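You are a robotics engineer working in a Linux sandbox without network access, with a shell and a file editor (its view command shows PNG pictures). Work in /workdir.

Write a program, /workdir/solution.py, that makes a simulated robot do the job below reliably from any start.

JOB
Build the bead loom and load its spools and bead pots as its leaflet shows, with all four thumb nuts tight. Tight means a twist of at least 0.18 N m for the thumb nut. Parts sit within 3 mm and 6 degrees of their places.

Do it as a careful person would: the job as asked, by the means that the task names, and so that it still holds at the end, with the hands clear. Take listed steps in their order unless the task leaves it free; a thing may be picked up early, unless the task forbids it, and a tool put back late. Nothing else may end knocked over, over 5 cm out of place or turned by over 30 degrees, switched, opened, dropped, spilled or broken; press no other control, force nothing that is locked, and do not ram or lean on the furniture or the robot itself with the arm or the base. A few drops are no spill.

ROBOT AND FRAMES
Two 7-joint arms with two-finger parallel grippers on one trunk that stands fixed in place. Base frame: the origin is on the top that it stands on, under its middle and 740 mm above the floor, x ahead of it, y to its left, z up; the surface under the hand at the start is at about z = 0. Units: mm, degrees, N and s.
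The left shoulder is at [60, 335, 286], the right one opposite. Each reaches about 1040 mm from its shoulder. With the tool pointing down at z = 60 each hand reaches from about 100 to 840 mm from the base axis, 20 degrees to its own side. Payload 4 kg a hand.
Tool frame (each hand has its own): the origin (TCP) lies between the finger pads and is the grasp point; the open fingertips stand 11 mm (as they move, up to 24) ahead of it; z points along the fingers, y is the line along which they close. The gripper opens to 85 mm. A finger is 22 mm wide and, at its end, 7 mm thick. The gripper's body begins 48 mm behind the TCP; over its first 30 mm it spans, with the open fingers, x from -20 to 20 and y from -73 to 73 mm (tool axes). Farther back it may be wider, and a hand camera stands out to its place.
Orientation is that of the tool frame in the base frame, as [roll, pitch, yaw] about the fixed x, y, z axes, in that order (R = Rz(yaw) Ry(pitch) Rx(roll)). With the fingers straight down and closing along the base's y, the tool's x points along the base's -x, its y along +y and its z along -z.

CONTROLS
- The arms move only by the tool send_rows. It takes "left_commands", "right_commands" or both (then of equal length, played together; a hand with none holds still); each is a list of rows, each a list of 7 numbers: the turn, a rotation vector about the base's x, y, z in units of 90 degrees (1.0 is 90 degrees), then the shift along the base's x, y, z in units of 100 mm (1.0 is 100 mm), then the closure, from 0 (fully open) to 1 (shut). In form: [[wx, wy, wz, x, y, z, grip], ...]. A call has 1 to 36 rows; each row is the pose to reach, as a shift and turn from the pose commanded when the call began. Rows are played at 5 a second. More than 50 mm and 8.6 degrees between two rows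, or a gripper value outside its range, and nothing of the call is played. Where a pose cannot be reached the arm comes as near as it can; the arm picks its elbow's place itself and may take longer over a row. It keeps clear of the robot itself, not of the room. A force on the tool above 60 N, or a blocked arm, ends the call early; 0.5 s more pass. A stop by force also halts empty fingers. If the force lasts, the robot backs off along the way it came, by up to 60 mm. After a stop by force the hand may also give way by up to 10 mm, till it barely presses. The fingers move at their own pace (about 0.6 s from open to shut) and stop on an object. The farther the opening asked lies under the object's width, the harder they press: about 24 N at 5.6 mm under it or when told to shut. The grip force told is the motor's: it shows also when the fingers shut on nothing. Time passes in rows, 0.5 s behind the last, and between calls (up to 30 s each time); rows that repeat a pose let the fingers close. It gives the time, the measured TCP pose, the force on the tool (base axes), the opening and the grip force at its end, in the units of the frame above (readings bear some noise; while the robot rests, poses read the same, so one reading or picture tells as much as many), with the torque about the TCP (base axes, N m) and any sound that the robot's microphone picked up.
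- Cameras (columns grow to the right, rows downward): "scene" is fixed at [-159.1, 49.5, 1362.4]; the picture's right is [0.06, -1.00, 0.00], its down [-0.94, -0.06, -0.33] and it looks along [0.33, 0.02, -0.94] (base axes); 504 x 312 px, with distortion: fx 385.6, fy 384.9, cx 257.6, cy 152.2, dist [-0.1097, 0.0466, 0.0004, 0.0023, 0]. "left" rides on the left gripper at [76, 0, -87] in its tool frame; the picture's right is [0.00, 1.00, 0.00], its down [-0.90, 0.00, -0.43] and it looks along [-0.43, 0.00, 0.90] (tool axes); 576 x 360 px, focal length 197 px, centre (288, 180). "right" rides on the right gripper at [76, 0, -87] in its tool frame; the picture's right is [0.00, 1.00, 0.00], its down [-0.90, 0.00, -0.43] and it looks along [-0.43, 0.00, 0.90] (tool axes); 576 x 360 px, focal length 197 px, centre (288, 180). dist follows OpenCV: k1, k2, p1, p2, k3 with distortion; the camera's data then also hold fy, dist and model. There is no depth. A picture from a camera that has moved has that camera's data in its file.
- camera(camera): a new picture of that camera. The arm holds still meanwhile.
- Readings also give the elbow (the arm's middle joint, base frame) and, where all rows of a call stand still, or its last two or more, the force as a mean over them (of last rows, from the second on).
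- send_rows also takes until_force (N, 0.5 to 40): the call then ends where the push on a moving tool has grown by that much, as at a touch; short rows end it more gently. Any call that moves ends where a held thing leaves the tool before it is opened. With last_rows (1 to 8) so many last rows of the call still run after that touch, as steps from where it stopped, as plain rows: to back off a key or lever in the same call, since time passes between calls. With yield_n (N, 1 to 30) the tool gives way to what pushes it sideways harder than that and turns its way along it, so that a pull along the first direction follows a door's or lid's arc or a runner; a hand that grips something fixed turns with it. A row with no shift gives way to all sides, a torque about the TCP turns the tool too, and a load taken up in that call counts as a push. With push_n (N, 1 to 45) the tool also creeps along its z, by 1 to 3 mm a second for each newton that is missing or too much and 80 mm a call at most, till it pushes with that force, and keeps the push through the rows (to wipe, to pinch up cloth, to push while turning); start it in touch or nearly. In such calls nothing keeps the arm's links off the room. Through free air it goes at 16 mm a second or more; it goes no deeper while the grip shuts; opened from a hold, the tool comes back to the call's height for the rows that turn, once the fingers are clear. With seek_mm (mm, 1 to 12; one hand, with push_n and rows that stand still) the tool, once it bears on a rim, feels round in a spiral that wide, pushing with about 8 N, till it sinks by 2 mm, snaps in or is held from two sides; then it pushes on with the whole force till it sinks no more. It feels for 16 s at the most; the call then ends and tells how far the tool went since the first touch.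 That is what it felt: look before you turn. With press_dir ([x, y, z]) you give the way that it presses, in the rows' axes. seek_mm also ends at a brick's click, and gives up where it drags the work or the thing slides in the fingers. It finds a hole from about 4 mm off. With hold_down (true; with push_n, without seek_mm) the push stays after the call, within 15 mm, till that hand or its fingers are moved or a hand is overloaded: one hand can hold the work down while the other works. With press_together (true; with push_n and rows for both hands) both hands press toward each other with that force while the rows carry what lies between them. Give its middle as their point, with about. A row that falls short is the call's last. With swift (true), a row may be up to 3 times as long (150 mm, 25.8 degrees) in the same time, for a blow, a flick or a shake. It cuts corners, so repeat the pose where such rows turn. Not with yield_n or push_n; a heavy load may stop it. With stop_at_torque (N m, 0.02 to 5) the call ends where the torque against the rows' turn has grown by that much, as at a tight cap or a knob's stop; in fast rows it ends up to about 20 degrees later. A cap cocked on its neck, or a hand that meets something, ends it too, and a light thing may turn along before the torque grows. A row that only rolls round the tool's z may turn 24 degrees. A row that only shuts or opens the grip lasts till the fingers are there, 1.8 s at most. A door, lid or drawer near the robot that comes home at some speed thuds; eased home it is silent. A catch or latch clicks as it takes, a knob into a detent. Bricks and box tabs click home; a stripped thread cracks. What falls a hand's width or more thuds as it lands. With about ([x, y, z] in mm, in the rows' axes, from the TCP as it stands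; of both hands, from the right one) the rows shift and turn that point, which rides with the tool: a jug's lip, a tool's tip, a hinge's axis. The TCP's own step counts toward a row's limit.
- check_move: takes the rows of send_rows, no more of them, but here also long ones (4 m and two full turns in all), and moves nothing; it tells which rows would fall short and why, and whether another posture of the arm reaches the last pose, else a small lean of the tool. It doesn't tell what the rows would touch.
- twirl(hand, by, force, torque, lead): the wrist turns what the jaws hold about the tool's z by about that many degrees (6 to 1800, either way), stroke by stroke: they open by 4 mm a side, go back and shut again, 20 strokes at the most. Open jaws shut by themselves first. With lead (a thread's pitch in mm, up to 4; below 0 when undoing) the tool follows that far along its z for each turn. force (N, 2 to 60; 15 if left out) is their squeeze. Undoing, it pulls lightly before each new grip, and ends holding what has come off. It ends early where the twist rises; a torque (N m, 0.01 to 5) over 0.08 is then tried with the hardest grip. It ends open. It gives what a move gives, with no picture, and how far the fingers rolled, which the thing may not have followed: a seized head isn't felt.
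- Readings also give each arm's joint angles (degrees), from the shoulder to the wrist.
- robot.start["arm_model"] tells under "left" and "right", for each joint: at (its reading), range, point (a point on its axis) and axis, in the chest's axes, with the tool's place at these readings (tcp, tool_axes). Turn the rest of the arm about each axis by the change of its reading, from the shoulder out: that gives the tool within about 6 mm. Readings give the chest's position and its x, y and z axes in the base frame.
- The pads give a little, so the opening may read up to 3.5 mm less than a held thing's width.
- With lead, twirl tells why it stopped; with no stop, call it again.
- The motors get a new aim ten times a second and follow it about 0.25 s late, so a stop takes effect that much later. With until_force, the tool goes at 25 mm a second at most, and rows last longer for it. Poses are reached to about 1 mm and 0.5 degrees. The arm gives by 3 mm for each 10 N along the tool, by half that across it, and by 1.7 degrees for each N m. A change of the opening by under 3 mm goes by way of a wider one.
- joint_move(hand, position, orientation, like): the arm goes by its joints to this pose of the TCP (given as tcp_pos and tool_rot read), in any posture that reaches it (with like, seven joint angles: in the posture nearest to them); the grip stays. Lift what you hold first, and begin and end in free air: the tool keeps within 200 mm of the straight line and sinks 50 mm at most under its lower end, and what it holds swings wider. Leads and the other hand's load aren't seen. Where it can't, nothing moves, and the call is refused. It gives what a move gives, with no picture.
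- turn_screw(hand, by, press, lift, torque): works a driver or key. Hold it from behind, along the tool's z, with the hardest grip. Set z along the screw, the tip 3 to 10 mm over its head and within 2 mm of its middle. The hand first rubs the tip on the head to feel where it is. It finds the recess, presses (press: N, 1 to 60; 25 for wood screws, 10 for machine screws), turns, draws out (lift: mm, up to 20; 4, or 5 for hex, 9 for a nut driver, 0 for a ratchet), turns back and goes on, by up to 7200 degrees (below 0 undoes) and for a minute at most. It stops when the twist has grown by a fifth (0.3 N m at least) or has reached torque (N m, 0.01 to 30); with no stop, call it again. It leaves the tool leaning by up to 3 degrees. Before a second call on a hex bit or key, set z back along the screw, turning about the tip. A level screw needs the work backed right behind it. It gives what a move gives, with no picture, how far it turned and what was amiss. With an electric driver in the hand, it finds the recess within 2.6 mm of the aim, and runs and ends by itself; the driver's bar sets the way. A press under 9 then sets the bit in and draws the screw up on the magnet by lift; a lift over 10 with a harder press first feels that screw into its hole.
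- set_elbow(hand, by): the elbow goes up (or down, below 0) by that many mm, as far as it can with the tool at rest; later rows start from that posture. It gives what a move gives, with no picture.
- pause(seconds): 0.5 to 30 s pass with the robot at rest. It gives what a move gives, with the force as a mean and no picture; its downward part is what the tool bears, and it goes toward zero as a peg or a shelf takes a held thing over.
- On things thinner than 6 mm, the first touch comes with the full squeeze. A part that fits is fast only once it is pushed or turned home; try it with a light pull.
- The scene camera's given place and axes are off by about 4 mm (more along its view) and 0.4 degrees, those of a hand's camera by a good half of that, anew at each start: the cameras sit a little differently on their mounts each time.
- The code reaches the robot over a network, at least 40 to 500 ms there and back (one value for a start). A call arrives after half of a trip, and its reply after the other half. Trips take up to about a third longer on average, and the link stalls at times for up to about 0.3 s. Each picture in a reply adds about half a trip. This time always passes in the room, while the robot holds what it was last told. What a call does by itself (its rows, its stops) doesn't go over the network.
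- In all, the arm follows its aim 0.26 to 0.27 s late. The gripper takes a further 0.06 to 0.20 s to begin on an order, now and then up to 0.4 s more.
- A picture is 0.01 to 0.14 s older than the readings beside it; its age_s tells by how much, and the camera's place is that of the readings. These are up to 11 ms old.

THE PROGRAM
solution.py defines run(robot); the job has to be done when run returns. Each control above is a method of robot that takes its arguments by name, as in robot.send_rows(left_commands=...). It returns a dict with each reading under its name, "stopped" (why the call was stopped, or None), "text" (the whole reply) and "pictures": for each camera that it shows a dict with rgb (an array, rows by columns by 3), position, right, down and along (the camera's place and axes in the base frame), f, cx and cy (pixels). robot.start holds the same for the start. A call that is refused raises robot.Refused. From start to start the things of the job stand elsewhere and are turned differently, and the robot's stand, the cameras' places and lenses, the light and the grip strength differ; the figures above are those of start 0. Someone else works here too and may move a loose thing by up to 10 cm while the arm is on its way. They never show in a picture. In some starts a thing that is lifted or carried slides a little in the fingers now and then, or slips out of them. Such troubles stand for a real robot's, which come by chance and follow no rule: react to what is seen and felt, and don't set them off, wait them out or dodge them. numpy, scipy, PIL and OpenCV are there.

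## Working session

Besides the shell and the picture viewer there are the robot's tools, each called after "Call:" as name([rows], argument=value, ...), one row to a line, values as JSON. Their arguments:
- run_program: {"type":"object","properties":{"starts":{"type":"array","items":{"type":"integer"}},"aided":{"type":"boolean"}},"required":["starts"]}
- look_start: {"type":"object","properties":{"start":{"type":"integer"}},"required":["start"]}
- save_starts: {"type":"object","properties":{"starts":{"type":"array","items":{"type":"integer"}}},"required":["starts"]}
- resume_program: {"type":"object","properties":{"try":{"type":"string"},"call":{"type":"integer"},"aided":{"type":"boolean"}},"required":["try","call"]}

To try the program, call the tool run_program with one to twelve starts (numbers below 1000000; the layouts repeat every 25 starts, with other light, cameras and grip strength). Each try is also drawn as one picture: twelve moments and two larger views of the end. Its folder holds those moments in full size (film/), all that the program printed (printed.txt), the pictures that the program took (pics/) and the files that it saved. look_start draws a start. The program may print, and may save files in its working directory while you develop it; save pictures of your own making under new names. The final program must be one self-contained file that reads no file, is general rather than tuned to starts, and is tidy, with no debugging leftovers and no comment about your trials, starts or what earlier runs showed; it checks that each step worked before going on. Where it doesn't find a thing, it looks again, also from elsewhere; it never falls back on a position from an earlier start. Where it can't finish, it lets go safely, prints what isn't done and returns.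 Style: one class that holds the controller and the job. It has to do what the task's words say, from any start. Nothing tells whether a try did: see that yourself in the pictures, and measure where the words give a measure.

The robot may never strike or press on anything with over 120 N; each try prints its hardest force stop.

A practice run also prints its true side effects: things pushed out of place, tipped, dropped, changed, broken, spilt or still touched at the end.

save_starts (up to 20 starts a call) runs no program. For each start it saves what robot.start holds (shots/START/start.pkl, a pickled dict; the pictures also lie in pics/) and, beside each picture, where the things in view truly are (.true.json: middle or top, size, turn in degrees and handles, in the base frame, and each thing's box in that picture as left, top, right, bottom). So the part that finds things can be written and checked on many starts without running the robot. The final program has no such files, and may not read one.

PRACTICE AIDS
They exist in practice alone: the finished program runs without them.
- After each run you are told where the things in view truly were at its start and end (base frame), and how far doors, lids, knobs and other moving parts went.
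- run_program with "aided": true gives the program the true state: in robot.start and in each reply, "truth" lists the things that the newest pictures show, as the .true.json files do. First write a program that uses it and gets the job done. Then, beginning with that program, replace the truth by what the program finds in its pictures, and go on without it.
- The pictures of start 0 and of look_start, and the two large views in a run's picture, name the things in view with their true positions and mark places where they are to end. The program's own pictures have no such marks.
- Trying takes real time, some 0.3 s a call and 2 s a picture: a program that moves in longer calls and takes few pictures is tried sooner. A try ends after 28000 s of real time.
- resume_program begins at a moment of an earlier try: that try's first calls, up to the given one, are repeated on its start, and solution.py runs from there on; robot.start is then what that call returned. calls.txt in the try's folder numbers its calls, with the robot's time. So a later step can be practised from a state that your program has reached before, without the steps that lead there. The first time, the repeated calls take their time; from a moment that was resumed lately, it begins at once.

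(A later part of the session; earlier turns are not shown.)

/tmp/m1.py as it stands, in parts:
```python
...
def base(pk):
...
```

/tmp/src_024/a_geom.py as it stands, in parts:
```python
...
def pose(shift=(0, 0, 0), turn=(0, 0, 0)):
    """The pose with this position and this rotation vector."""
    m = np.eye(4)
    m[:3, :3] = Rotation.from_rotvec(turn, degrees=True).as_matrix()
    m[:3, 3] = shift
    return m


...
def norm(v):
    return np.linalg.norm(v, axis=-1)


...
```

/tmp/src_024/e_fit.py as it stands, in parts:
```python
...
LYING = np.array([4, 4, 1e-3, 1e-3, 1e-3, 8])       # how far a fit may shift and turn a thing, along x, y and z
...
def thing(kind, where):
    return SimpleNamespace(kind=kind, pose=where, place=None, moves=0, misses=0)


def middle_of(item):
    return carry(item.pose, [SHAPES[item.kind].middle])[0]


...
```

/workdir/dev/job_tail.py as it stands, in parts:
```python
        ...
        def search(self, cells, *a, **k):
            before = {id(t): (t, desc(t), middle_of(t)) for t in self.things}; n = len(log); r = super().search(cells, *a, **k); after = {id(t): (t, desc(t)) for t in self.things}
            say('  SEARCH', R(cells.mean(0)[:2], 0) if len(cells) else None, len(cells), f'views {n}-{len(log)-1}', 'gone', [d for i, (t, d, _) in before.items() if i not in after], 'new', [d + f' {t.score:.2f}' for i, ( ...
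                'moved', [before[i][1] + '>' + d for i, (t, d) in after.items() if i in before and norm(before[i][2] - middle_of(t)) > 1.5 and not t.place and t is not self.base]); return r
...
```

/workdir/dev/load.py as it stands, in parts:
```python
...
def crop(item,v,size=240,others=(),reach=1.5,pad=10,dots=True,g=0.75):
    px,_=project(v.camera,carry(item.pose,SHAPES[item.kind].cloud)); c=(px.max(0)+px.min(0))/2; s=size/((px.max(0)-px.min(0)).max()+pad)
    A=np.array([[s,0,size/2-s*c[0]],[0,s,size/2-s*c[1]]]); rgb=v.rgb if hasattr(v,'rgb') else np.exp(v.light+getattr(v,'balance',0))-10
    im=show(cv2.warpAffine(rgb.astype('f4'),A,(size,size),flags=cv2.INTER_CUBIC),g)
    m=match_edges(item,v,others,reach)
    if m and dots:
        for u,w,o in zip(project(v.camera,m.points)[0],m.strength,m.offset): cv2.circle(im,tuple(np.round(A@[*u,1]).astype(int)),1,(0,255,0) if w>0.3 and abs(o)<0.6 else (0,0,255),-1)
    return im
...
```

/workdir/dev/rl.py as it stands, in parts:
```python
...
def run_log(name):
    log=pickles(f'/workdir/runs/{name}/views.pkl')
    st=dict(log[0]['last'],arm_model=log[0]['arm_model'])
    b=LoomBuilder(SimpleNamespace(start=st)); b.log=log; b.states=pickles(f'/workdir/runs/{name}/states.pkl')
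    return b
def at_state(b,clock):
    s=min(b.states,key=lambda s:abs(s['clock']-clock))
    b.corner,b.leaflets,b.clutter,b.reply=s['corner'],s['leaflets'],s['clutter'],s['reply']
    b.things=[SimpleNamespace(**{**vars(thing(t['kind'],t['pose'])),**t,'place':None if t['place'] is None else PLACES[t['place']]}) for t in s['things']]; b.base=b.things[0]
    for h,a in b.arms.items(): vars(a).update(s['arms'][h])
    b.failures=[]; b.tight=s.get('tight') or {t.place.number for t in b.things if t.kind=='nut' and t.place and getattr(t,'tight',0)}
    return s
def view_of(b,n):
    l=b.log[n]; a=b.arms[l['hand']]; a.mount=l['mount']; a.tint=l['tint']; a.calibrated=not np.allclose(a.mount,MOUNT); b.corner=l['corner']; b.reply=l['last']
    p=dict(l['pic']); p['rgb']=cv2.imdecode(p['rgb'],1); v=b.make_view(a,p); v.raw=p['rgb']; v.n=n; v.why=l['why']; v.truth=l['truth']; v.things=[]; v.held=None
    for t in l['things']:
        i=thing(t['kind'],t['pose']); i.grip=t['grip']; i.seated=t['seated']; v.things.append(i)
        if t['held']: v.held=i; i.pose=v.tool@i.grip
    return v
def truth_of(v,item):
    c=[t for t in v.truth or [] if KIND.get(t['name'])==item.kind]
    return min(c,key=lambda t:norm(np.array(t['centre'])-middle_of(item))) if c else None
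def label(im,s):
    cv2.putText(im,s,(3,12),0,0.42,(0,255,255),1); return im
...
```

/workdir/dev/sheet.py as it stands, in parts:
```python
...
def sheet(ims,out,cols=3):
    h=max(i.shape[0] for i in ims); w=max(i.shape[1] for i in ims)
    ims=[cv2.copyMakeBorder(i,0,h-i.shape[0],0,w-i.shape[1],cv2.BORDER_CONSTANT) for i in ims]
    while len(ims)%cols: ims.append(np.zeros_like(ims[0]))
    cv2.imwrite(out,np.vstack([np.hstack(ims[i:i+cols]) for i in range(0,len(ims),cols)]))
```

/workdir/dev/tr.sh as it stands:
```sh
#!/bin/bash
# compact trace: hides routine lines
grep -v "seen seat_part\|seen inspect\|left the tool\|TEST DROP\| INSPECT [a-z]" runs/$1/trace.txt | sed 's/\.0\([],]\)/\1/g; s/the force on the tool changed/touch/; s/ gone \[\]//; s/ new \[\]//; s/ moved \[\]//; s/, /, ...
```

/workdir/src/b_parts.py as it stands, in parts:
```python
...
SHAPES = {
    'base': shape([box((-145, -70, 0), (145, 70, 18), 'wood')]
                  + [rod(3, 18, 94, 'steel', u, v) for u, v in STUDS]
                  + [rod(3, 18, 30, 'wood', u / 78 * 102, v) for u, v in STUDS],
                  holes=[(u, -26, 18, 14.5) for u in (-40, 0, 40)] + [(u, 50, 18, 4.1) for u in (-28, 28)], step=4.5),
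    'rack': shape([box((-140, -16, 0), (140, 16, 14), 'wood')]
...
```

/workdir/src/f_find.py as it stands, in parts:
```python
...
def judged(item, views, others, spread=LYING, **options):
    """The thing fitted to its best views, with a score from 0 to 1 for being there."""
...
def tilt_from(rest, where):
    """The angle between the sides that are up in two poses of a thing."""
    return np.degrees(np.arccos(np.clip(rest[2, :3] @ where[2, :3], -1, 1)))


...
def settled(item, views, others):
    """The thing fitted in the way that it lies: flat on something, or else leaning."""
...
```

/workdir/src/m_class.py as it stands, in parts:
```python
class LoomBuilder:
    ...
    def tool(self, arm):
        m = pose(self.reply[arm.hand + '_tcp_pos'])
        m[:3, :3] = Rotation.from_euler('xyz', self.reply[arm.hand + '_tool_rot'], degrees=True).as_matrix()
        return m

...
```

View /workdir/v/a.png

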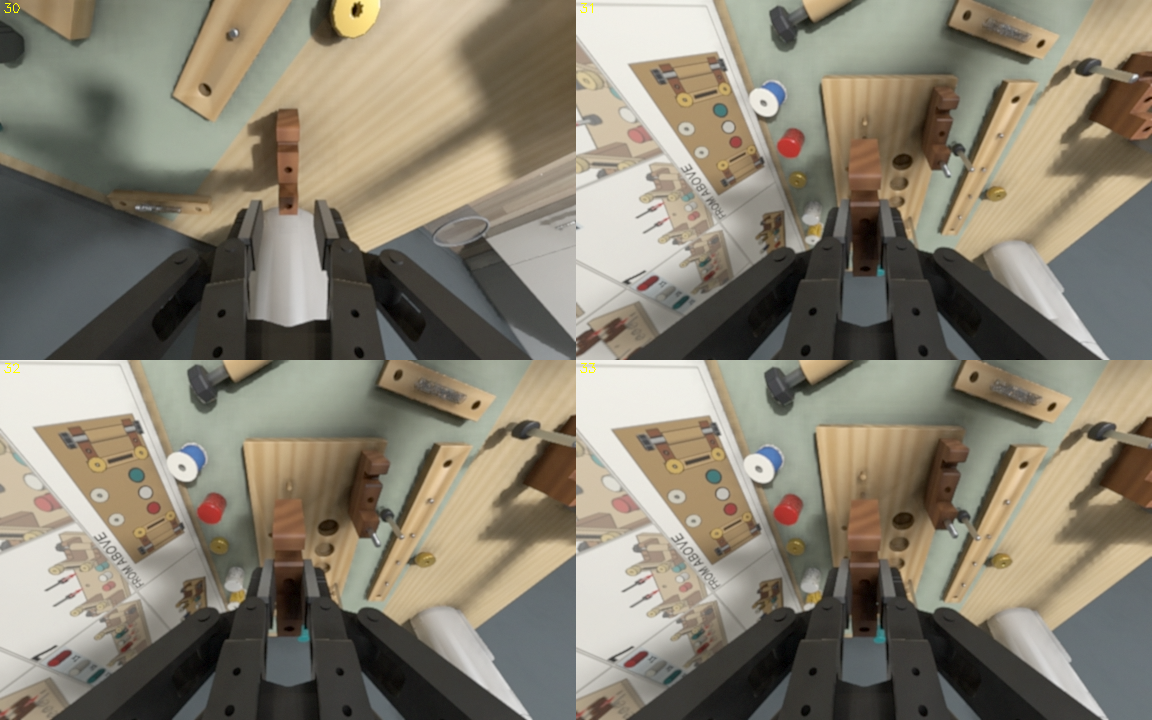

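```bash
cd /workdir && python - <<'E'
import glob,re
for f in sorted(glob.glob('runs/02[247]_start*/trace.txt')):
    L=open(f).read().split('\n'); n=0
    for i,l in enumerate(L):
        if 'SEEK' in l:
            n+=1
            if n>3: break
            plan=[x for x in L[:i] if 'PLAN' in x][-1].split('PLAN ')[1].split('[')[0]
            j=max(k for k in range(i) if 'PLAN' in L[k])
            sl=[x.split('SLIDE')[1] for x in L[j:i] if 'TRUE SLIDE' in x][-1:]
            prev=re.search(r'miss (\[.*?\]) F (\[.*?\])',L[i-1]); nxt=[x for x in L[i+1:i+4]]
            print(f[5:16],l.split()[0],plan,prev and prev.group(1),sl,'>',l.split('touch:')[-1][:22], 'sank' in l, '|', ' / '.join(re.sub(r' F \[.*|the force on the tool changed|slide insert','',x.split(' ',1)[1].strip())[:34] for x in nxt[:2] if x))
E
```

```text
022_start0/ 1487 nut [0.9, 0.5, 8.4] [] >  [2.3, -2.3, -6.1]'] True | seen seat_part 96 0.43=0.57x0.59 n / base True [2.2, -1.1] -0.09
022_start0/ 1862 pin [0.6, 1.2, 14.9] [] >  [2.4, -1.6, -2.3]'] False | seen seat_part 113 0.28=0.40x0.47  / base True [1.2, -1.4] -0.52
022_start14 1754 pin [0.2, 0.2, 15.6] [] >  [-0.8, -0.8, -12.7]'] True | seen seat_part 108 0.60=0.73x0.68  / PLAN pin[158.0, 353.0, 31.0]t0 rig
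022_start6/ 1530 pin [0.3, 0.4, 15.3] [] >  [-0.8, -0.9, -12.1]'] True | seen seat_part 101 0.59=0.74x0.64  / PLAN pin[525.0, 673.0, 31.0]t0 lef
022_start8/ 1004 nut [0.8, 0.4, 8.7] [] >  [-2.8, -0.8, -6.2]'] True | seen seat_part 75 0.59=0.71x0.69 n / roll left 225.0 114.0 stopped in r
024_start11 517 cheek [1.3, 0.5, 7.5] [' 59 [0.1, -0.1, -6.9]'] >  [-0.5, -1.4, -79.1]'] False |    miss [0.3, 1.0, 8.8] / seen seat_part 60 0.77=0.82x0.88 n
024_start11 1363 nut [1.8, 1.1, 8.5] [] >  [-2.2, -1.6, -6.8]'] True | seen seat_part 202 0.48=0.69x0.48  / PLAN teal pot[476.0, 346.0, 15.0]t
024_start11 2008 pin [-0.4, -0.4, 15.2] [] >  [-1.1, 1.8, -0.3]'] True | seen seat_part 306 0.63=0.74x0.72  / PLAN pin[210.0, 554.0, 31.0]t0 lef
024_start12 1418 nut [-0.9, -0.1, 7.0] [] >  [0.6, 10.0, -5.3]'] False | seen seat_part 186 0.13=0.32x0.18  / base True [0.2, -1.7] 0.23
024_start12 2633 pin [0.2, -0.1, 15.9] [] >  [-0.8, -0.4, -12.5]'] True | seen seat_part 397 0.69=0.82x0.71  / PLAN pin[128.0, 146.0, 31.0]t0 lef
024_start16 1028 nut [0.1, -0.2, 8.4] [] >  [-2.4, 1.8, -6.0]'] True | seen seat_part 96 0.61=0.73x0.70 n / PLAN red pot[478.0, 324.0, 15.0]t0
024_start16 1428 pin [0.8, -0.7, 15.2] [] >  [-1.4, 1.1, -0.9]'] False | seen seat_part 139 0.60=0.76x0.63  / PLAN pin[249.0, 293.0, 31.0]t0 lef
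024_start17 1049 nut [-0.1, 0.2, 8.1] [] >  [-2.8, -3.2, -6.6]'] True | seen seat_part 126 0.53=0.69x0.59  / PLAN white pot[433.0, 273.0, 15.0]
024_start17 1459 yellow spool [-0.2, 0.3, 41.5] [] >  [-1.7, -4.5, -0.9]'] False | seen seat_part 176 0.76=0.87x0.77  / PLAN blue spool[218.0, -8.0, 13.0]
024_start18 1085 white pot [-0.5, 0.3, 15.0] [] >  [1.6, -0.4, -12.8]'] True | seen seat_part 149 0.63=0.69x0.84  / PLAN teal pot[475.0, 399.0, 15.0]t
024_start18 1390 pin [-0.0, 0.7, 15.8] [] >  [0.2, -2.0, -12.9]'] True | seen seat_part 184 0.57=0.67x0.73  / seen inspect 185 0.59=0.73x0.64 n2
024_start19 1912 teal pot [0.5, 0.7, 14.7] [] >  [-2.5, -0.4, -12.3]'] True | seen seat_part 217 0.62=0.74x0.70  / PLAN white pot NONE 0s w1616
024_start20 1485 nut [0.1, -0.2, 9.1] [] >  [-0.4, 0.0, -6.0]'] True | seen seat_part 169 0.76=0.78x0.95  / PLAN red pot[474.0, 315.0, 16.0]t0
024_start20 1746 pin [-0.2, 0.1, 14.5] [] >  [0.1, 1.1, -2.2]'] False | slide let_go  miss [4.5, 0.9, -2.1 / seen seat_part 206 0.68=0.81x0.71 
027_start65 2014 nut [-0.1, 0.1, 8.1] [] >  [-1.0, -0.3, -6.3]'] True | seen seat_part 93 0.59=0.75x0.61 n / spin right 285.0 True 15.1s  [260.
027_start66 334 cheek [0.1, 0.2, 81.3] [' 40 [-0.4, 2.3, -9.9]'] >  [-0.6, -4.9, -14.0]'] True |    miss [-0.3, -0.2, 65.0] / seen seat_part 41 0.19=0.29x0.45 n
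027_start66 1068 roller [-0.2, -0.2, 11.7] [] >  [-5.2, 0.3, -7.0]'] False |    miss [-4.3, 0.3, -1.3] / TRUE SLIDE 149 [-0.5, -0.2, 5.3]
027_start66 1089 roller None [' 149 [-0.5, -0.2, 5.3]'] >  [-5.7, 2.1, -2.5]'] False | INSERT FAILED / slide rise  miss [-3.0, 1.0, -3.9]
027_start68 1706 nut [1.0, -0.7, 8.5] [] >  [-2.7, 0.7, -6.1]'] True | seen seat_part 87 0.81=0.83x0.93 n / spin left 285.0 True 16.0s  [296.2
027_start68 2073 white pot [1.8, 0.1, 14.8] [] >  [-2.8, -0.5, 0.3]'] True | seen seat_part 95 0.72=0.76x0.90 n / PLAN red pot[473.0, 323.0, 16.0]t0
027_start71 282 cheek [0.1, 0.2, 77.3] [] >  [4.5, -9.2, -0.4]'] False |   miss [-3.0, -5.1, -4.7] / seen sight_base 33 0.33=0.37x0.81 
027_start71 318 cheek [0.8, 0.6, 78.7] [] >  [3.8, 4.4, -0.1]'] False |   miss [0.0, -2.6, -4.8] / INSERT FAILED
027_start71 411 cheek [-0.4, 0.6, 79.0] [] >  [-1.7, -8.8, -71.0]'] False |    miss [0.4, -0.3, 78.6] / SEEK  ['rst touch: [-0.5, -7.5, -7
027_start72 2436 nut [0.6, -0.1, 11.5] [] >  [1.6, 5.1, 0.0]'] False |   miss [3.2, -2.3, -5.3] /    miss [0.7, -0.4, 11.6]
027_start72 2469 nut [0.7, -0.4, 11.6] [] >  [2.3, 5.0, -0.1]'] False |   miss [3.1, -1.3, -4.9] / INSERT FAILED
027_start72 2674 nut None [] >  [-5.1, 2.9, -0.2]'] False | SEEK  ['first touch: [-5.4, 2.4, - / INSERT FAILED
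027_start73 2185 pin [0.3, 0.2, 15.0] [] >  [-0.3, 0.2, -11.9]'] True | seen seat_part 118 0.55=0.80x0.47  / seen inspect 119 0.60=0.77x0.61 n1
```

```bash
cd /workdir && bash dev/tr.sh 027_start72 170 | grep -v "spin \|twirl\|TRUE SLIDE" | head -120 | awk 'NR>0' | cut -c1-165
```

```text
147 kit True [460. 660.] 25 {} ['left','right'] cpu 57 wall 300
436   base True [0.1,1.3] -0.04
455 PLAN roller[55,484,12]t0 left c13=g2+10+1 t21/15 gap27 seat[122,-14] 9s
639   DROPPED nut at [428,121,162] had gap 25.3 in pick_up
648   SEARCH [411,109] 47 views 65-67 new ['nut[459,104,8]t0 0.56']
648   PICK FAILED
682   slide set_down touch  miss [0.2,0.3,0.9] F [-0.7,0.9,-0.5] gap 15.4
696   SEARCH [327,141] 29 views 70-72 moved ['nut[330,139,12]t0>nut[331,138,8]t0']
706   seen pick_up 73 0.57=0.64x0.79 n68 [-0.5,1.7] -0.0
763   INSPECT FAILED nut views 78-80
763   NOT TIGHT 285
789   INSPECT FAILED nut views 82-84
789   NOT TIGHT 570
813   INSPECT FAILED nut views 86-88
813   NOT TIGHT 855
838   INSPECT FAILED nut views 90-92
838   NOT TIGHT 1140
866   INSPECT FAILED nut views 94-96
866   NOT TIGHT 1425
895   INSPECT FAILED nut views 98-100
895   NOT TIGHT 1710
923   INSPECT FAILED nut views 102-104
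923   NOT TIGHT 1980
1085   INSPECT FAILED nut views 106-108
1085   NOT TIGHT 2820.0
1246   INSPECT FAILED nut views 110-112
1246   NOT TIGHT 3660.0
1407   INSPECT FAILED nut views 114-116
1407   NOT TIGHT 4500.0
1569   INSPECT FAILED nut views 118-120
1569   NOT TIGHT 5340.0
1772   SEARCH [345,287] 29 views 125-134 gone ['nut[347,285,90]t0']
1772   INSPECT FAILED nut views 122-134
1772   NOT TIGHT 6180.0
1805   DROPPED nut at [76,156,166] had gap 26.0 in pick_up
1859   SEARCH [75,155] 57 views 136-147 new ['nut[124,206,8]t180 0.61']
1859   PICK FAILED
2249   tight 2250.0
2249 PLAN nut[124,206,8]t180 left c48=g2+11+3 t60/30 gap43 STAGE 12s
2338   SEARCH [328,122] 29 views 155-161 moved ['nut[330,120,15]t90>nut[332,119,13]t90']
2338 PLAN nut[332,119,13]t90 right c14=g1+7+6 t45/45 gap43 seat[78,26] 1s
2358   seen pick_up 162 0.63=0.69x0.83 n68 [-1.9,0.8] -1.3
2372   base True [-1.1,2.5] 0.15
2385   SEARCH [332,120] 28 views 163-169
2385   PICK FAILED
2385 PLAN nut[331,120,13]t90 right c13=g1+7+5 t45/45 gap43 seat[78,26] 1s
2403   seen pick_up 170 0.69=0.74x0.85 n68 [-1.6,-0.1] -0.2
2423   base True [0.3,-1.3] 0.01
2436   slide insert touch  miss [0.6,-0.1,11.5] F [0,0.2,2.1] gap 24.1
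2436   SEEK  ['e first touch: [1.6,5.1,0]']
2455   slide insert  miss [3.2,-2.3,-5.3] F [0,0.3,-0.2] gap 24.1
2469   slide insert touch  miss [0.7,-0.4,11.6] F [0.4,-0.5,2.1] gap 24.1
2469   SEEK  [' first touch: [2.3,5,-0.1]']
2488   slide insert  miss [3.1,-1.3,-4.9] F [0,-0.3,-0.3] gap 24.1
2488   INSERT FAILED
2505   slide set_down touch  miss [-0.1,-0.3,0.3] F [0.3,-0.2,-0.1] gap 24.1
2532   SEARCH [327,118] 30 views 175-181
2532 PLAN nut[330,118,12]t57 right c5=g0+2+3 t27/30 gap43 seat[78,26] 0s
2562   DROPPED nut at [339,157,163] had gap 24.0 in seat_part
2623   SEARCH [328,129] 71 views 183-193 new ['nut[325,141,13]t90 0.60']
2623 PLAN nut[325,141,13]t90 left c14=g1+5+7 t45/45 gap43 seat[78,26] 0s
2666   base True [1,0.6] -0.38
2674   SEEK  ['first touch: [-5.1,2.9,-0.2]']
2702   SEEK  ['first touch: [-5.4,2.4,-0.2]']
2721   INSERT FAILED
2763   SEARCH [332,140] 30 views 199-205
2763 PLAN nut[332,139,12]t57 right c6=g0+2+3 t27/30 gap43 seat[-78,-54] 0s
2824   slide insert touch  miss [-0.1,0.3,10.7] F [-0.3,-0.2,0] gap 24.1
2824   SEEK it sank and bears again,or is held from two sides ['irst touch: [-3.2,-3,-7]']
3173   tight 2243.0
3173 PLAN nut[227,411,8]t180 right c70=g2+13+1 t20/0 gap68 STAGE 6s
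3239   REFUSED it found no way there; nothing moved [371,-329,898] [0,-25,0,60,0,60,-141]
3290   SEARCH [226,409] 42 views 212-222 gone ['nut[227,411,8]t180'] new ['nut[227,428,8]t180 0.57']
3290   PICK FAILED
3290 PLAN nut[227,428,8]t180 right c71=g2+14+1 t20/0 gap68 STAGE 7s
3419   SEARCH [222,431] 42 views 224-234 gone ['nut[227,428,8]t180'] new ['nut[227,446,8]t180 0.55']
3419   PICK FAILED
3419 PLAN nut[227,446,8]t180 right c72=g2+15+1 t20/0 gap68 STAGE 6s
3532   SEARCH [222,442] 42 views 236-246 gone ['nut[227,446,8]t180'] new ['nut[228,463,8]t180 0.58']
3532   PICK FAILED
3532 PLAN nut[228,463,8]t180 left c74=g2+17+0 t20/0 gap68 STAGE 6s
3629   SEARCH [226,464] 42 views 248-258 gone ['nut[228,463,8]t180'] new ['nut[228,446,8]t180 0.54']
3629   PICK FAILED
3629 PLAN nut[228,446,8]t180 right c78=g2+21+1 t20/0 gap68 STAGE 6s
3734   SEARCH [224,441] 41 views 260-270 gone ['nut[228,446,8]t180'] new ['nut[227,462,8]t180 0.55']
3734   PICK FAILED
3734 PLAN nut[227,462,8]t180 left c74=g2+17+0 t20/0 gap68 STAGE 5s
3836   SEARCH [226,464] 42 views 272-282 gone ['nut[227,462,8]t180'] new ['nut[229,445,8]t180 0.57']
3836   PICK FAILED
3836 PLAN nut[229,445,8]t180 right c78=g2+21+1 t20/0 gap68 STAGE 6s
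3874   seen pick_up 283 0.00=0.00x0.00 n0.0 [0,0] 0.0
3891   REFUSED it found no way there; nothing moved [371,-329,898] [0,-25,0,60,0,60,-150]
3936   SEARCH [229,443] 59 views 284-294
3936   PICK FAILED
3936 STEP FAILED nut
4123   SEARCH [294,403] 29 views 310-317 moved ['red pot[294,401,21]t0>red pot[294,401,20]t7']
4123   INSPECT FAILED red pot views 307-317
4123 PLAN red pot[294,401,20]t7 left c5=g2+2+1 t7/0 gap45 seat[-40,-26] 1s
4167   slide insert touch  miss [0,-0.2,12.9] F [-0.2,0.2,1] gap 28.5
4167   SEEK it sank and bears again,or is held from two sidese ['irst touch: [1,-1.5,-10.2]']
4237   SEARCH [294,403] 29 views 325-333 moved ['red pot[294,403,21]t0>red pot[293,404,19]t174']
4280   SEARCH [294,321] 29 views 334-342 moved ['teal pot[294,321,21]t0>teal pot[293,322,19]t3']
4280   INSPECT FAILED red pot views 322-342
4280 PLAN red pot NONE 5s
4280   PUSH red pot[293,404,19]t174 None
4342   SEARCH [295,400] 28 views 343-352
4342 PLAN red pot NONE 3s
4342   PUSH red pot[293,404,19]t174 None
4400   SEARCH [295,400] 28 views 353-362
4400 STEP FAILED red pot
4448   slide insert touch  miss [1,0.1,15.8] F [-0.2,-0.1,0.7] gap 6.1
4448   SEEK it sank and bears again,or is held from two sidese ['rst touch: [-0.5,-0.2,-12.4]']
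4638   SEARCH [302,244] 29 views 388-393
4638 PLAN red pot NONE 4s
4638   PUSH red pot[293,404,19]t174 None
4671   base True [-0.3,-1.5] -0.02
4695   SEARCH [295,400] 28 views 394-403
4695 PLAN red pot NONE 4s
4695   PUSH red pot[293,403,19]t174 None
4776   SEARCH [295,400] 28 views 404-416
```

```bash
cd /workdir && grep -n "" runs/027_start72/trace.txt | sed -n '/^[0-9]*:696 /,/^[0-9]*:1090 /p' | cut -d: -f2- | cut -c1-215 | head -48; cat > /tmp/t1.py <<'E'
exec(open('/workdir/dev/rl.py').read())
b=run_log('027_start72'); ims=[]
for n in (73,75,76,77,78,81,105,121,122):
    v=view_of(b,n); nuts=[t for t in v.truth if t['name']=='thumb nut' and t['centre'][2]>50]
    print(n,v.why,b.log[n]['clock'],[(t['centre'],t['yaw'],t.get('tilt')) for t in nuts], v.held and middle_of(v.held))
    i=thing('nut',pose((346,285,82))) if n>73 else thing('nut',pose((331,138,0)))
    ims.append(label(crop(i,v,300,pad=50,dots=False),f'{n} {v.why}'))
sheet(ims,'/workdir/v/a.png',5)
E
python /tmp/t1.py 2>&1 | tail -14
```

```text
696   SEARCH [327.0, 141.0] 29 views 70-72 gone [] new [] moved ['nut[330.0, 139.0, 12.0]t0>nut[331.0, 138.0, 8.0]t0']
696 PLAN nut[331.0, 138.0, 8.0]t0 left c0=g0+0+0 t0/0 gap43 seat[78.0, 26.0] 0s w1031
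706   seen pick_up 73 0.57=0.64x0.79 n68 [-0.5, 1.7] -0.0
736   seen seat_part 76 0.38=0.47x0.66 n68 [-0.7, 0.2] -0.0
763   seen inspect 78 0.32=0.40x0.64 n196 [0.4, -0.2, -0.6] 0.0
763   INSPECT FAILED nut views 78-80
763   NOT TIGHT 285
789   seen inspect 82 0.44=0.52x0.71 n181 [0.4, -0.2, -2.2] 0.0
789   INSPECT FAILED nut views 82-84
789   NOT TIGHT 570
813   seen inspect 86 0.49=0.58x0.71 n176 [-0.2, 0.4, -3.2] -0.0
813   INSPECT FAILED nut views 86-88
813   NOT TIGHT 855
838   seen inspect 90 0.46=0.54x0.72 n176 [0.0, 0.2, -3.2] 0.0
838   INSPECT FAILED nut views 90-92
838   NOT TIGHT 1140
866   seen inspect 94 0.46=0.55x0.72 n176 [-0.2, 0.1, -2.3] -0.0
866   INSPECT FAILED nut views 94-96
866   NOT TIGHT 1425
895   seen inspect 98 0.49=0.57x0.74 n176 [-0.1, 0.3, -1.0] -0.0
895   INSPECT FAILED nut views 98-100
895   NOT TIGHT 1710
923   seen inspect 102 0.48=0.55x0.74 n176 [-0.2, 0.6, -0.8] -0.0
923   INSPECT FAILED nut views 102-104
923   NOT TIGHT 1980
933   twirl 70 70.0 2  to [345.8, 285.1, 116.6] [3.0, 17.0, -7.0, 130.0, 4.0, 33.0, -63.0] from q7 -128.0
945   twirl 70 70.0 2  to [346.0, 284.5, 116.6] [9.0, 16.0, -0.0, 131.0, 0.0, 33.0, -59.0] from q7 -122.0
958   twirl 70 70.0 2  to [346.1, 284.9, 116.6] [12.0, 16.0, 4.0, 131.0, -2.0, 33.0, -56.0] from q7 -118.0
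969   twirl 70 70.0 2  to [346.4, 284.7, 116.5] [13.0, 16.0, 5.0, 130.0, -2.0, 33.0, -56.0] from q7 -115.0
980   twirl 70 70.0 2  to [346.3, 285.5, 116.9] [14.0, 16.0, 6.0, 131.0, -3.0, 33.0, -55.0] from q7 -115.0
992   twirl 70 70.0 2  to [346.7, 285.6, 116.9] [14.0, 16.0, 7.0, 131.0, -3.0, 34.0, -55.0] from q7 -114.0
1004   twirl 70 70.0 2  to [345.8, 285.0, 116.4] [15.0, 16.0, 8.0, 131.0, -4.0, 33.0, -55.0] from q7 -114.0
1015   twirl 70 70.0 2  to [346.4, 284.8, 116.8] [15.0, 16.0, 8.0, 131.0, -4.0, 33.0, -54.0] from q7 -114.0
1026   twirl 70 70.0 2  to [346.0, 285.6, 116.9] [16.0, 16.0, 8.0, 131.0, -4.0, 33.0, -54.0] from q7 -113.0
1037   twirl 70 70.0 2  to [345.8, 284.5, 116.6] [16.0, 16.0, 9.0, 131.0, -5.0, 33.0, -53.0] from q7 -112.0
1049   twirl 70 70.0 2  to [346.5, 285.1, 116.7] [17.0, 16.0, 10.0, 131.0, -4.0, 34.0, -54.0] from q7 -112.0
1060   twirl 70 70.0 2  to [346.3, 285.6, 116.2] [17.0, 16.0, 10.0, 131.0, -5.0, 33.0, -53.0] from q7 -112.0
1085   seen inspect 106 0.48=0.58x0.70 n196 [-0.7, 0.3, -0.8] -0.0
1085   INSPECT FAILED nut views 106-108
1085   NOT TIGHT 2820.0
1096   twirl 70 70.0 2  to [346.7, 284.5, 116.3] [4.0, 17.0, -6.0, 130.0, 3.0, 33.0, -62.0] from q7 -127.0
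1107   twirl 70 70.0 2  to [346.7, 284.7, 116.7] [9.0, 16.0, 0.0, 130.0, -0.0, 33.0, -59.0] from q7 -121.0
1118   twirl 70 70.0 2  to [346.6, 285.9, 116.7] [13.0, 16.0, 5.0, 131.0, -2.0, 33.0, -57.0] from q7 -118.0
1130   twirl 70 70.0 2  to [346.0, 285.1, 116.8] [13.0, 16.0, 5.0, 131.0, -3.0, 33.0, -56.0] from q7 -116.0
1142   twirl 70 70.0 2  to [346.0, 285.0, 116.7] [14.0, 16.0, 6.0, 131.0, -3.0, 33.0, -55.0] from q7 -115.0
1153   twirl 70 70.0 2  to [346.6, 285.1, 116.3] [14.0, 16.0, 7.0, 131.0, -3.0, 33.0, -55.0] from q7 -114.0
1164   twirl 70 70.0 2  to [346.9, 285.4, 116.1] [15.0, 16.0, 7.0, 131.0, -4.0, 33.0, -54.0] from q7 -114.0
1176   twirl 70 70.0 2  to [346.6, 285.2, 116.4] [15.0, 16.0, 8.0, 131.0, -4.0, 33.0, -54.0] from q7 -114.0
73 pick_up 706.3 [] None
75 insert 722.4 [] [345.9  286.08 123.7 ]
76 let_go 736.1 [] None
77 come_round 740.8 [] None
78 look_over 757.6 [] None
81 come_round 769.3 [] None
105 come_round 929.8 [] None
121 come_round 1575.4 [] None
122 look_over 1726.7 [] None
```

View /workdir/v/a.png

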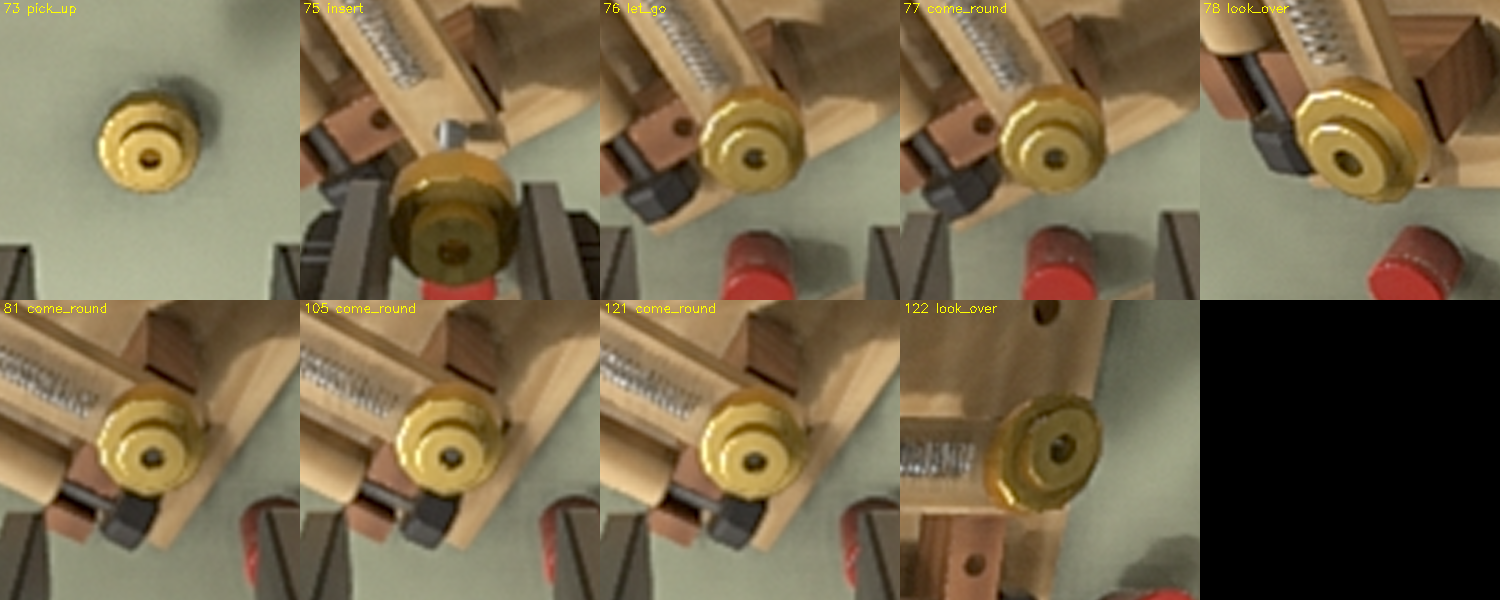

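```bash
cd /workdir && cat > /tmp/t1.py <<'E'
exec(open('/workdir/dev/rl.py').read())
def both(b,ns,kind,at,z0=0,spread=LYING):
    vs=[view_of(b,n) for n in ns]; others=[t for t in vs[-1].things if not(t.kind==kind and norm(middle_of(t)[:2]-at)<20)]
    o=[]
    for r in (SHAPES[kind].rests[0],SHAPES[kind].rests[-1]):
        s=judged(thing(kind,pose((*at,z0))@r),vs,others,spread); o.append(f'{s.score:.2f}={s.support:.2f}x{s.colour:.2f} n{s.seen} {middle_of(s).round(1)}')
    s=settled(thing(kind,pose((*at,z0))@SHAPES[kind].rests[0]),vs,others)
    print(kind,ns[0],len(ns),'|'.join(o),'settled',round(s.score,2),round(tilt_from(SHAPES[kind].rests[0],s.pose)),middle_of(s).round(1))
    return vs
b=run_log('027_start72')
print('upside down'); both(b,[65,66,67],'nut',(459,104)); both(b,[70,71,72],'nut',(331,138)); both(b,[73],'nut',(331,138)); both(b,[68],'nut',(459,104))
both(b,list(range(212,223)),'nut',(227,428))
print('upright'); both(b,[64],'nut',(428,121)); both(b,[135],'nut',(75,160))
print('pots'); ims=[]
both(b,[307,308,309],'red pot',(293,402),6); both(b,list(range(310,318)),'red pot',(293,402),6); vs=both(b,list(range(325,334)),'red pot',(293,402),6); both(b,list(range(334,343)),'teal pot',(293,322),6)
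ims+=[crop(thing('red pot',pose((293,402,6))),v,200,others=[t for t in v.things if t.kind!='red pot'],pad=14) for v in vs[:6]]
b=run_log('027_start68')
both(b,[104,105,106],'red pot',(324,531),6); vs=both(b,list(range(107,113)),'red pot',(324,531),6); both(b,list(range(113,117)),'teal pot',(325,450),6)
ims+=[crop(thing('red pot',pose((324,531,6))),v,200,others=[t for t in v.things if t.kind!='red pot'],pad=14) for v in vs[:6]]
sheet(ims,'/workdir/v/a.png',6)
E
python /tmp/t1.py 2>&1 | tail -22; grep -h "seen inspect" runs/027_start68/trace.txt | sed -n '/^21[89]/p'; sed -n '/^def fit(/,/^def /p' src/e_fit.py; grep -n "LYING\|LEVEL\|LOOSE" src/e_fit.py | head -5
```

```text
upside down
nut 65 3 0.54=0.62x0.75 n183 [458.9 104.    8. ]|0.62=0.70x0.79 n290 [459.4 102.2   8. ] settled 0.62 180 [459.4 102.2   8. ]
nut 70 3 0.60=0.68x0.79 n172 [331.2 138.3   8. ]|0.57=0.63x0.82 n271 [331.3 137.8   8. ] settled 0.6 0 [331.2 138.3   8. ]
nut 73 1 0.54=0.62x0.77 n67 [330.7 139.8   8. ]|0.63=0.70x0.81 n106 [331.2 137.5   8. ] settled 0.6 175 [331.  139.   11.9]
nut 68 1 0.53=0.61x0.76 n68 [459.7 104.4   8. ]|0.61=0.70x0.77 n107 [459.7 102.1   8. ] settled 0.61 180 [459.6 102.    8. ]
nut 212 11 0.37=0.46x0.64 n431 [226.8 428.2   8. ]|0.56=0.65x0.74 n628 [227.  428.4   8. ] settled 0.37 0 [226.8 428.2   8. ]
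upright
nut 64 1 0.51=0.67x0.57 n67 [428.1 121.1   8. ]|0.38=0.51x0.55 n107 [428. 121.   8.] settled 0.53 0 [428.3 120.9   8. ]
nut 135 1 0.72=0.81x0.79 n68 [ 74.9 159.8   8. ]|0.31=0.38x0.67 n104 [ 75.1 159.2   8. ] settled 0.72 0 [ 74.9 159.9   8. ]
pots
red pot 307 3 0.55=0.67x0.68 n147 [293.2 401.2  21.5]|0.62=0.74x0.71 n105 [294.  402.   21.5] settled 0.59 0 [294.2 403.4  15.5]
red pot 310 8 0.47=0.60x0.61 n277 [293.8 402.1  21.5]|0.52=0.65x0.62 n207 [293.3 401.4  21.5] settled 0.56 6 [293.6 401.2  19.8]
red pot 325 9 0.47=0.59x0.64 n247 [293.6 401.4  21.5]|0.57=0.71x0.65 n195 [293.8 401.6  21.5] settled 0.56 6 [293.5 400.7  20. ]
teal pot 334 9 0.47=0.59x0.63 n287 [294.  322.6  21.5]|0.50=0.62x0.66 n220 [294.  321.9  21.5] settled 0.53 2 [293.5 321.2  19.3]
red pot 104 3 0.59=0.68x0.77 n143 [323.1 529.9  21.5]|0.64=0.72x0.78 n105 [323.9 530.6  21.5] settled 0.59 0 [323.1 529.9  21.5]
red pot 107 6 0.43=0.60x0.51 n331 [323.6 529.6  21.5]|0.47=0.65x0.53 n234 [323.1 530.1  21.5] settled 0.53 175 [323.  531.6  19.5]
teal pot 113 4 0.46=0.62x0.56 n199 [325.3 450.5  21.5]|0.52=0.67x0.59 n152 [325.7 450.6  21.5] settled 0.51 3 [325.3 450.3  20. ]
2196   seen inspect 104 0.75=0.78x0.92 n144 [0.9, 0.4, -1.6] -0.0
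2196   seen inspect 104 0.57=0.69x0.68 n143 [0.4, -0.3, -2.7] 0.0
def fit(item, views, others=(), spread=LYING, reaches=(4, 3, 2, 1.5, 1.5)):
    """The thing, moved till its outline lies on the pictures' edges.
    Its support is the share of the outline that then does."""
    item, strayed = thing(item.kind, item.pose), np.zeros(6)
    item.support = item.seen = 0.0
    for reach in reaches:
        found = [m for m in (match_edges(item, view, others, reach) for view in views) if m]
        if not found:
            break
        frame = pose(middle_of(item))
        levers = np.vstack([lever(m, frame) for m in found])
        offsets, strengths = np.hstack([m.offset for m in found]), np.hstack([m.strength for m in found])
        step = robust_step(levers, offsets, strengths, spread, strayed, reach)
        strayed += step
        item.pose = frame @ pose(step[:3], step[3:]) @ inverse(frame) @ item.pose
        item.support = np.mean(strengths * np.exp(-((offsets - levers @ step) / 0.8) ** 2))
        item.seen = len(offsets)
    return item


def fit_mounts(items, views, others=(), reaches=(6, 4, 3, 2, 1.5, 1.5)):
3:LYING = np.array([4, 4, 1e-3, 1e-3, 1e-3, 8])       # how far a fit may shift and turn a thing, along x, y and z
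4:LEVEL = np.array([4, 4, 4, 1e-3, 1e-3, 8])
5:LOOSE = np.array([4, 4, 4, 10, 10, 10])
113:def fit(item, views, others=(), spread=LYING, reaches=(4, 3, 2, 1.5, 1.5)):
136:    spread = np.r_[np.tile([2.5, 2.5, 5, 0.25, 0.25, 0.25], len(arms)), np.tile(LYING, len(items))]
```

View /workdir/v/a.png

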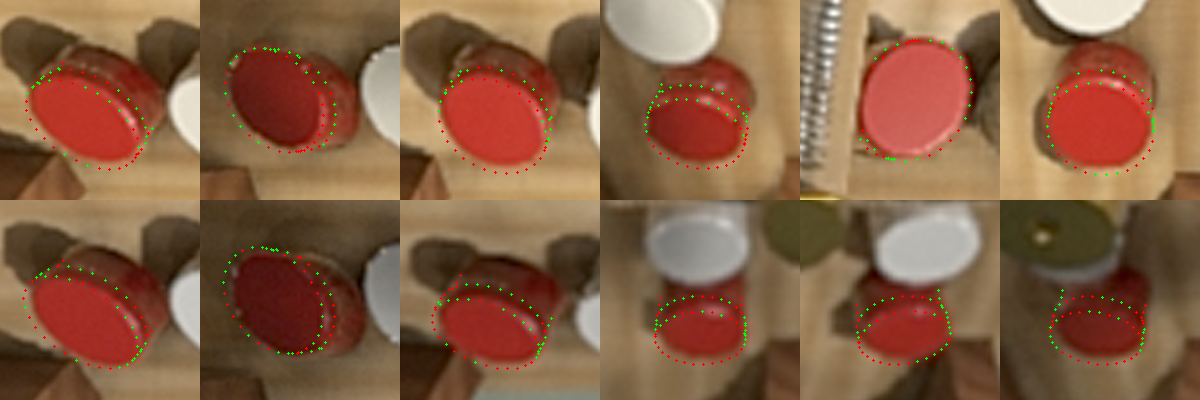

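```bash
cd /workdir && cat > /tmp/t1.py <<'E'
exec(open('/workdir/dev/rl.py').read())
D={}
for s in sys.argv[1:]:
    b=run_log('027_start'+s); n0=[l['why'] for l in b.log].index('pick_up'); st=b.states[0]
    vs=[]
    for n in range(n0):
        b.log[n]['mount']=st['arms'][b.log[n]['hand']]['mount']; b.log[n]['tint']=st['arms'][b.log[n]['hand']]['tint']; vs.append(view_of(b,n))
    at_state(b,0)
    def diff(t,views,others):
        f=thing(t.kind,t.pose@pose(2*SHAPES[t.kind].middle,(0,180,0))); o=[x for x in others if x is not t]
        u,d=judged(t,views,o),judged(f,views,o); return round(d.score-u.score,2)
    for t in b.things:
        if (t.kind=='nut' or 'pot' in t.kind) and t.pose[2,2]>0.99: D.setdefault(t.kind[-3:]+' multi',[]).append(diff(t,vs,b.things))
    k=0
    for n,l in enumerate(b.log):
        if l['why']=='pick_up' and n<200:
            v=view_of(b,n); t=min([t for t in v.things if not t.seated],key=lambda t:norm((middle_of(t)-v.tool[:3,3]-v.tool[:3,2]*55)[:2]))
            if (t.kind=='nut' or 'pot' in t.kind) and t.pose[2,2]>0.99: D.setdefault(t.kind[-3:]+' pick',[]).append(diff(t,[v],v.things))
        if l['why'] in ('insert','seat_part','let_go','come_round') and n%5==0 and n<130:
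            v=view_of(b,n); base=v.things[0]; t=truth_of(v,base)
            if t and norm((middle_of(base)-t['centre'])[:2])<2:
                o=v.things[1:]; r=judged(base,[v],o,reaches=(6,4,2,1.5,1.5)); D.setdefault('base right',[]).append(round(r.score,2))
                for sh in ((12,0,0),(0,12,0)):
                    oo=[thing(x.kind,pose(sh)@x.pose) if x.seated else x for x in o]
                    w=judged(thing('base',pose(sh)@base.pose),[v],oo,reaches=(6,4,2,1.5,1.5))
                    if norm(middle_of(w)-middle_of(r))>2: D.setdefault('base wrong',[]).append(round(w.score,2)); D.setdefault('base diff',[]).append(round(r.score-w.score,2))
                    else: D.setdefault('base back',[]).append(1)
for k,v in D.items(): print(k,len(v),np.percentile(v,[0,3,10,25,50,75,90,97,100]).round(2))
E
(python /tmp/t1.py 65 67 68 69 > /tmp/o1 2>&1 &  python /tmp/t1.py 70 72 73 74 > /tmp/o2 2>&1; wait); tail -9 /tmp/o1 /tmp/o2
```

```text
tail: option used in invalid context -- 9
```

```bash
cd /workdir && tail -n 9 /tmp/o1; tail -n 9 /tmp/o2;  grep -n "nut\[1[0-9][0-9]\.0, 3" runs/027_start67/trace.txt | head -4 | cut -c1-200; python - <<'E'
exec(open('/workdir/dev/rl.py').read())
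b=run_log('027_start67')
for c in (0,1388,1754):
    at_state(b,c); print([(middle_of(t).round(0).tolist(),round(tilt_from(SHAPES['nut'].rests[0],t.pose))) for t in b.things if t.kind=='nut'])
print([(t.kind,middle_of(t).round(0)) for t in b.things if t.kind=='rack'])
E
grep "nut" runs/024_start17/trace.txt | head -20 | cut -c1-170
```

```text
pot multi 12 [-0.27 -0.23 -0.16 -0.12 -0.1  -0.07 -0.05 -0.04 -0.03]
nut multi 15 [-0.36 -0.36 -0.36 -0.32 -0.3  -0.24 -0.22 -0.2  -0.2 ]
base right 42 [0.57 0.58 0.63 0.68 0.72 0.78 0.8  0.82 0.83]
base wrong 84 [0.1  0.14 0.18 0.25 0.35 0.41 0.51 0.59 0.75]
base diff 84 [0.06 0.12 0.23 0.28 0.36 0.48 0.56 0.64 0.69]
nut pick 15 [-0.45 -0.44 -0.42 -0.38 -0.34 -0.28 -0.22 -0.1  -0.02]
pot pick 13 [-0.17 -0.15 -0.11 -0.09 -0.08 -0.02  0.01  0.02  0.02]
pot multi 12 [-0.16 -0.16 -0.15 -0.13 -0.12 -0.09 -0.08 -0.07 -0.06]
nut multi 14 [-0.37 -0.37 -0.37 -0.36 -0.32 -0.29 -0.27 -0.26 -0.26]
base right 33 [0.61 0.65 0.68 0.73 0.77 0.8  0.83 0.85 0.85]
base wrong 66 [0.12 0.13 0.17 0.21 0.35 0.43 0.49 0.56 0.64]
base diff 66 [0.11 0.21 0.25 0.32 0.42 0.57 0.62 0.69 0.71]
nut pick 17 [-0.42 -0.41 -0.4  -0.39 -0.31 -0.25 -0.03  0.07  0.08]
pot pick 11 [-0.21 -0.2  -0.17 -0.14 -0.07 -0.02 -0.01 -0.    0.  ]
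75:1754   PUSH nut[135.0, 337.0, 12.0]t57 None
77:1775 PLAN nut[136.0, 337.0, 12.0]t57 left c51=g7+17+6 t51/48 gap43 STAGE 5s w2686
82:1827   SEARCH [161.0, 349.0] 50 views 102-107 gone [] new ['nut[113.0, 316.0, 8.0]t0 0.57'] moved []
85:1827   PUSH nut[113.0, 316.0, 8.0]t0 None
[([128.0, 280.0, 8.0], 0), ([58.0, 215.0, 8.0], 0), ([405.0, 489.0, 8.0], 0), ([135.0, 337.0, 12.0], 57)]
[([128.0, 280.0, 8.0], 0), ([263.0, 144.0, 90.0], 0), ([343.0, 145.0, 90.0], 0), ([135.0, 337.0, 12.0], 57)]
[([341.0, 301.0, 90.0], 0), ([262.0, 144.0, 90.0], 0), ([342.0, 145.0, 90.0], 0), ([135.0, 337.0, 12.0], 57)]
[('rack', array([167., 205.,  10.]))]
812 PLAN nut[405.0, 489.0, 8.0]t0 left c2=g1+1+0 t0/0 gap43 seat[78.0, 26.0] 2s w868
840   DROPPED nut at [406.0, 482.0, 161.0] had gap 23.8 in pick_up
852   SEARCH [401.0, 462.0] 43 views 102-105 gone [] new ['nut[405.0, 492.0, 8.0]t0 0.70'] moved []
852 PLAN nut[405.0, 492.0, 8.0]t0 left c2=g1+1+0 t0/0 gap43 seat[78.0, 26.0] 0s w894
887 PLAN nut[58.0, 215.0, 8.0]t0 right c3=g0+2+1 t15/15 gap43 seat[78.0, -54.0] 2s w923
932 PLAN nut[128.0, 280.0, 8.0]t0 right c6=g1+3+2 t30/30 gap43 seat[-78.0, 26.0] 0s w952
965 PLAN nut[134.0, 337.0, 12.0]t57 right c36=g2+13+1 t19/18 gap52 STAGE 4s w981
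1009 PLAN nut[391.0, -72.0, 12.0]t57 right c5=g0+2+3 t27/30 gap43 seat[-78.0, -54.0] 0s w1011
```

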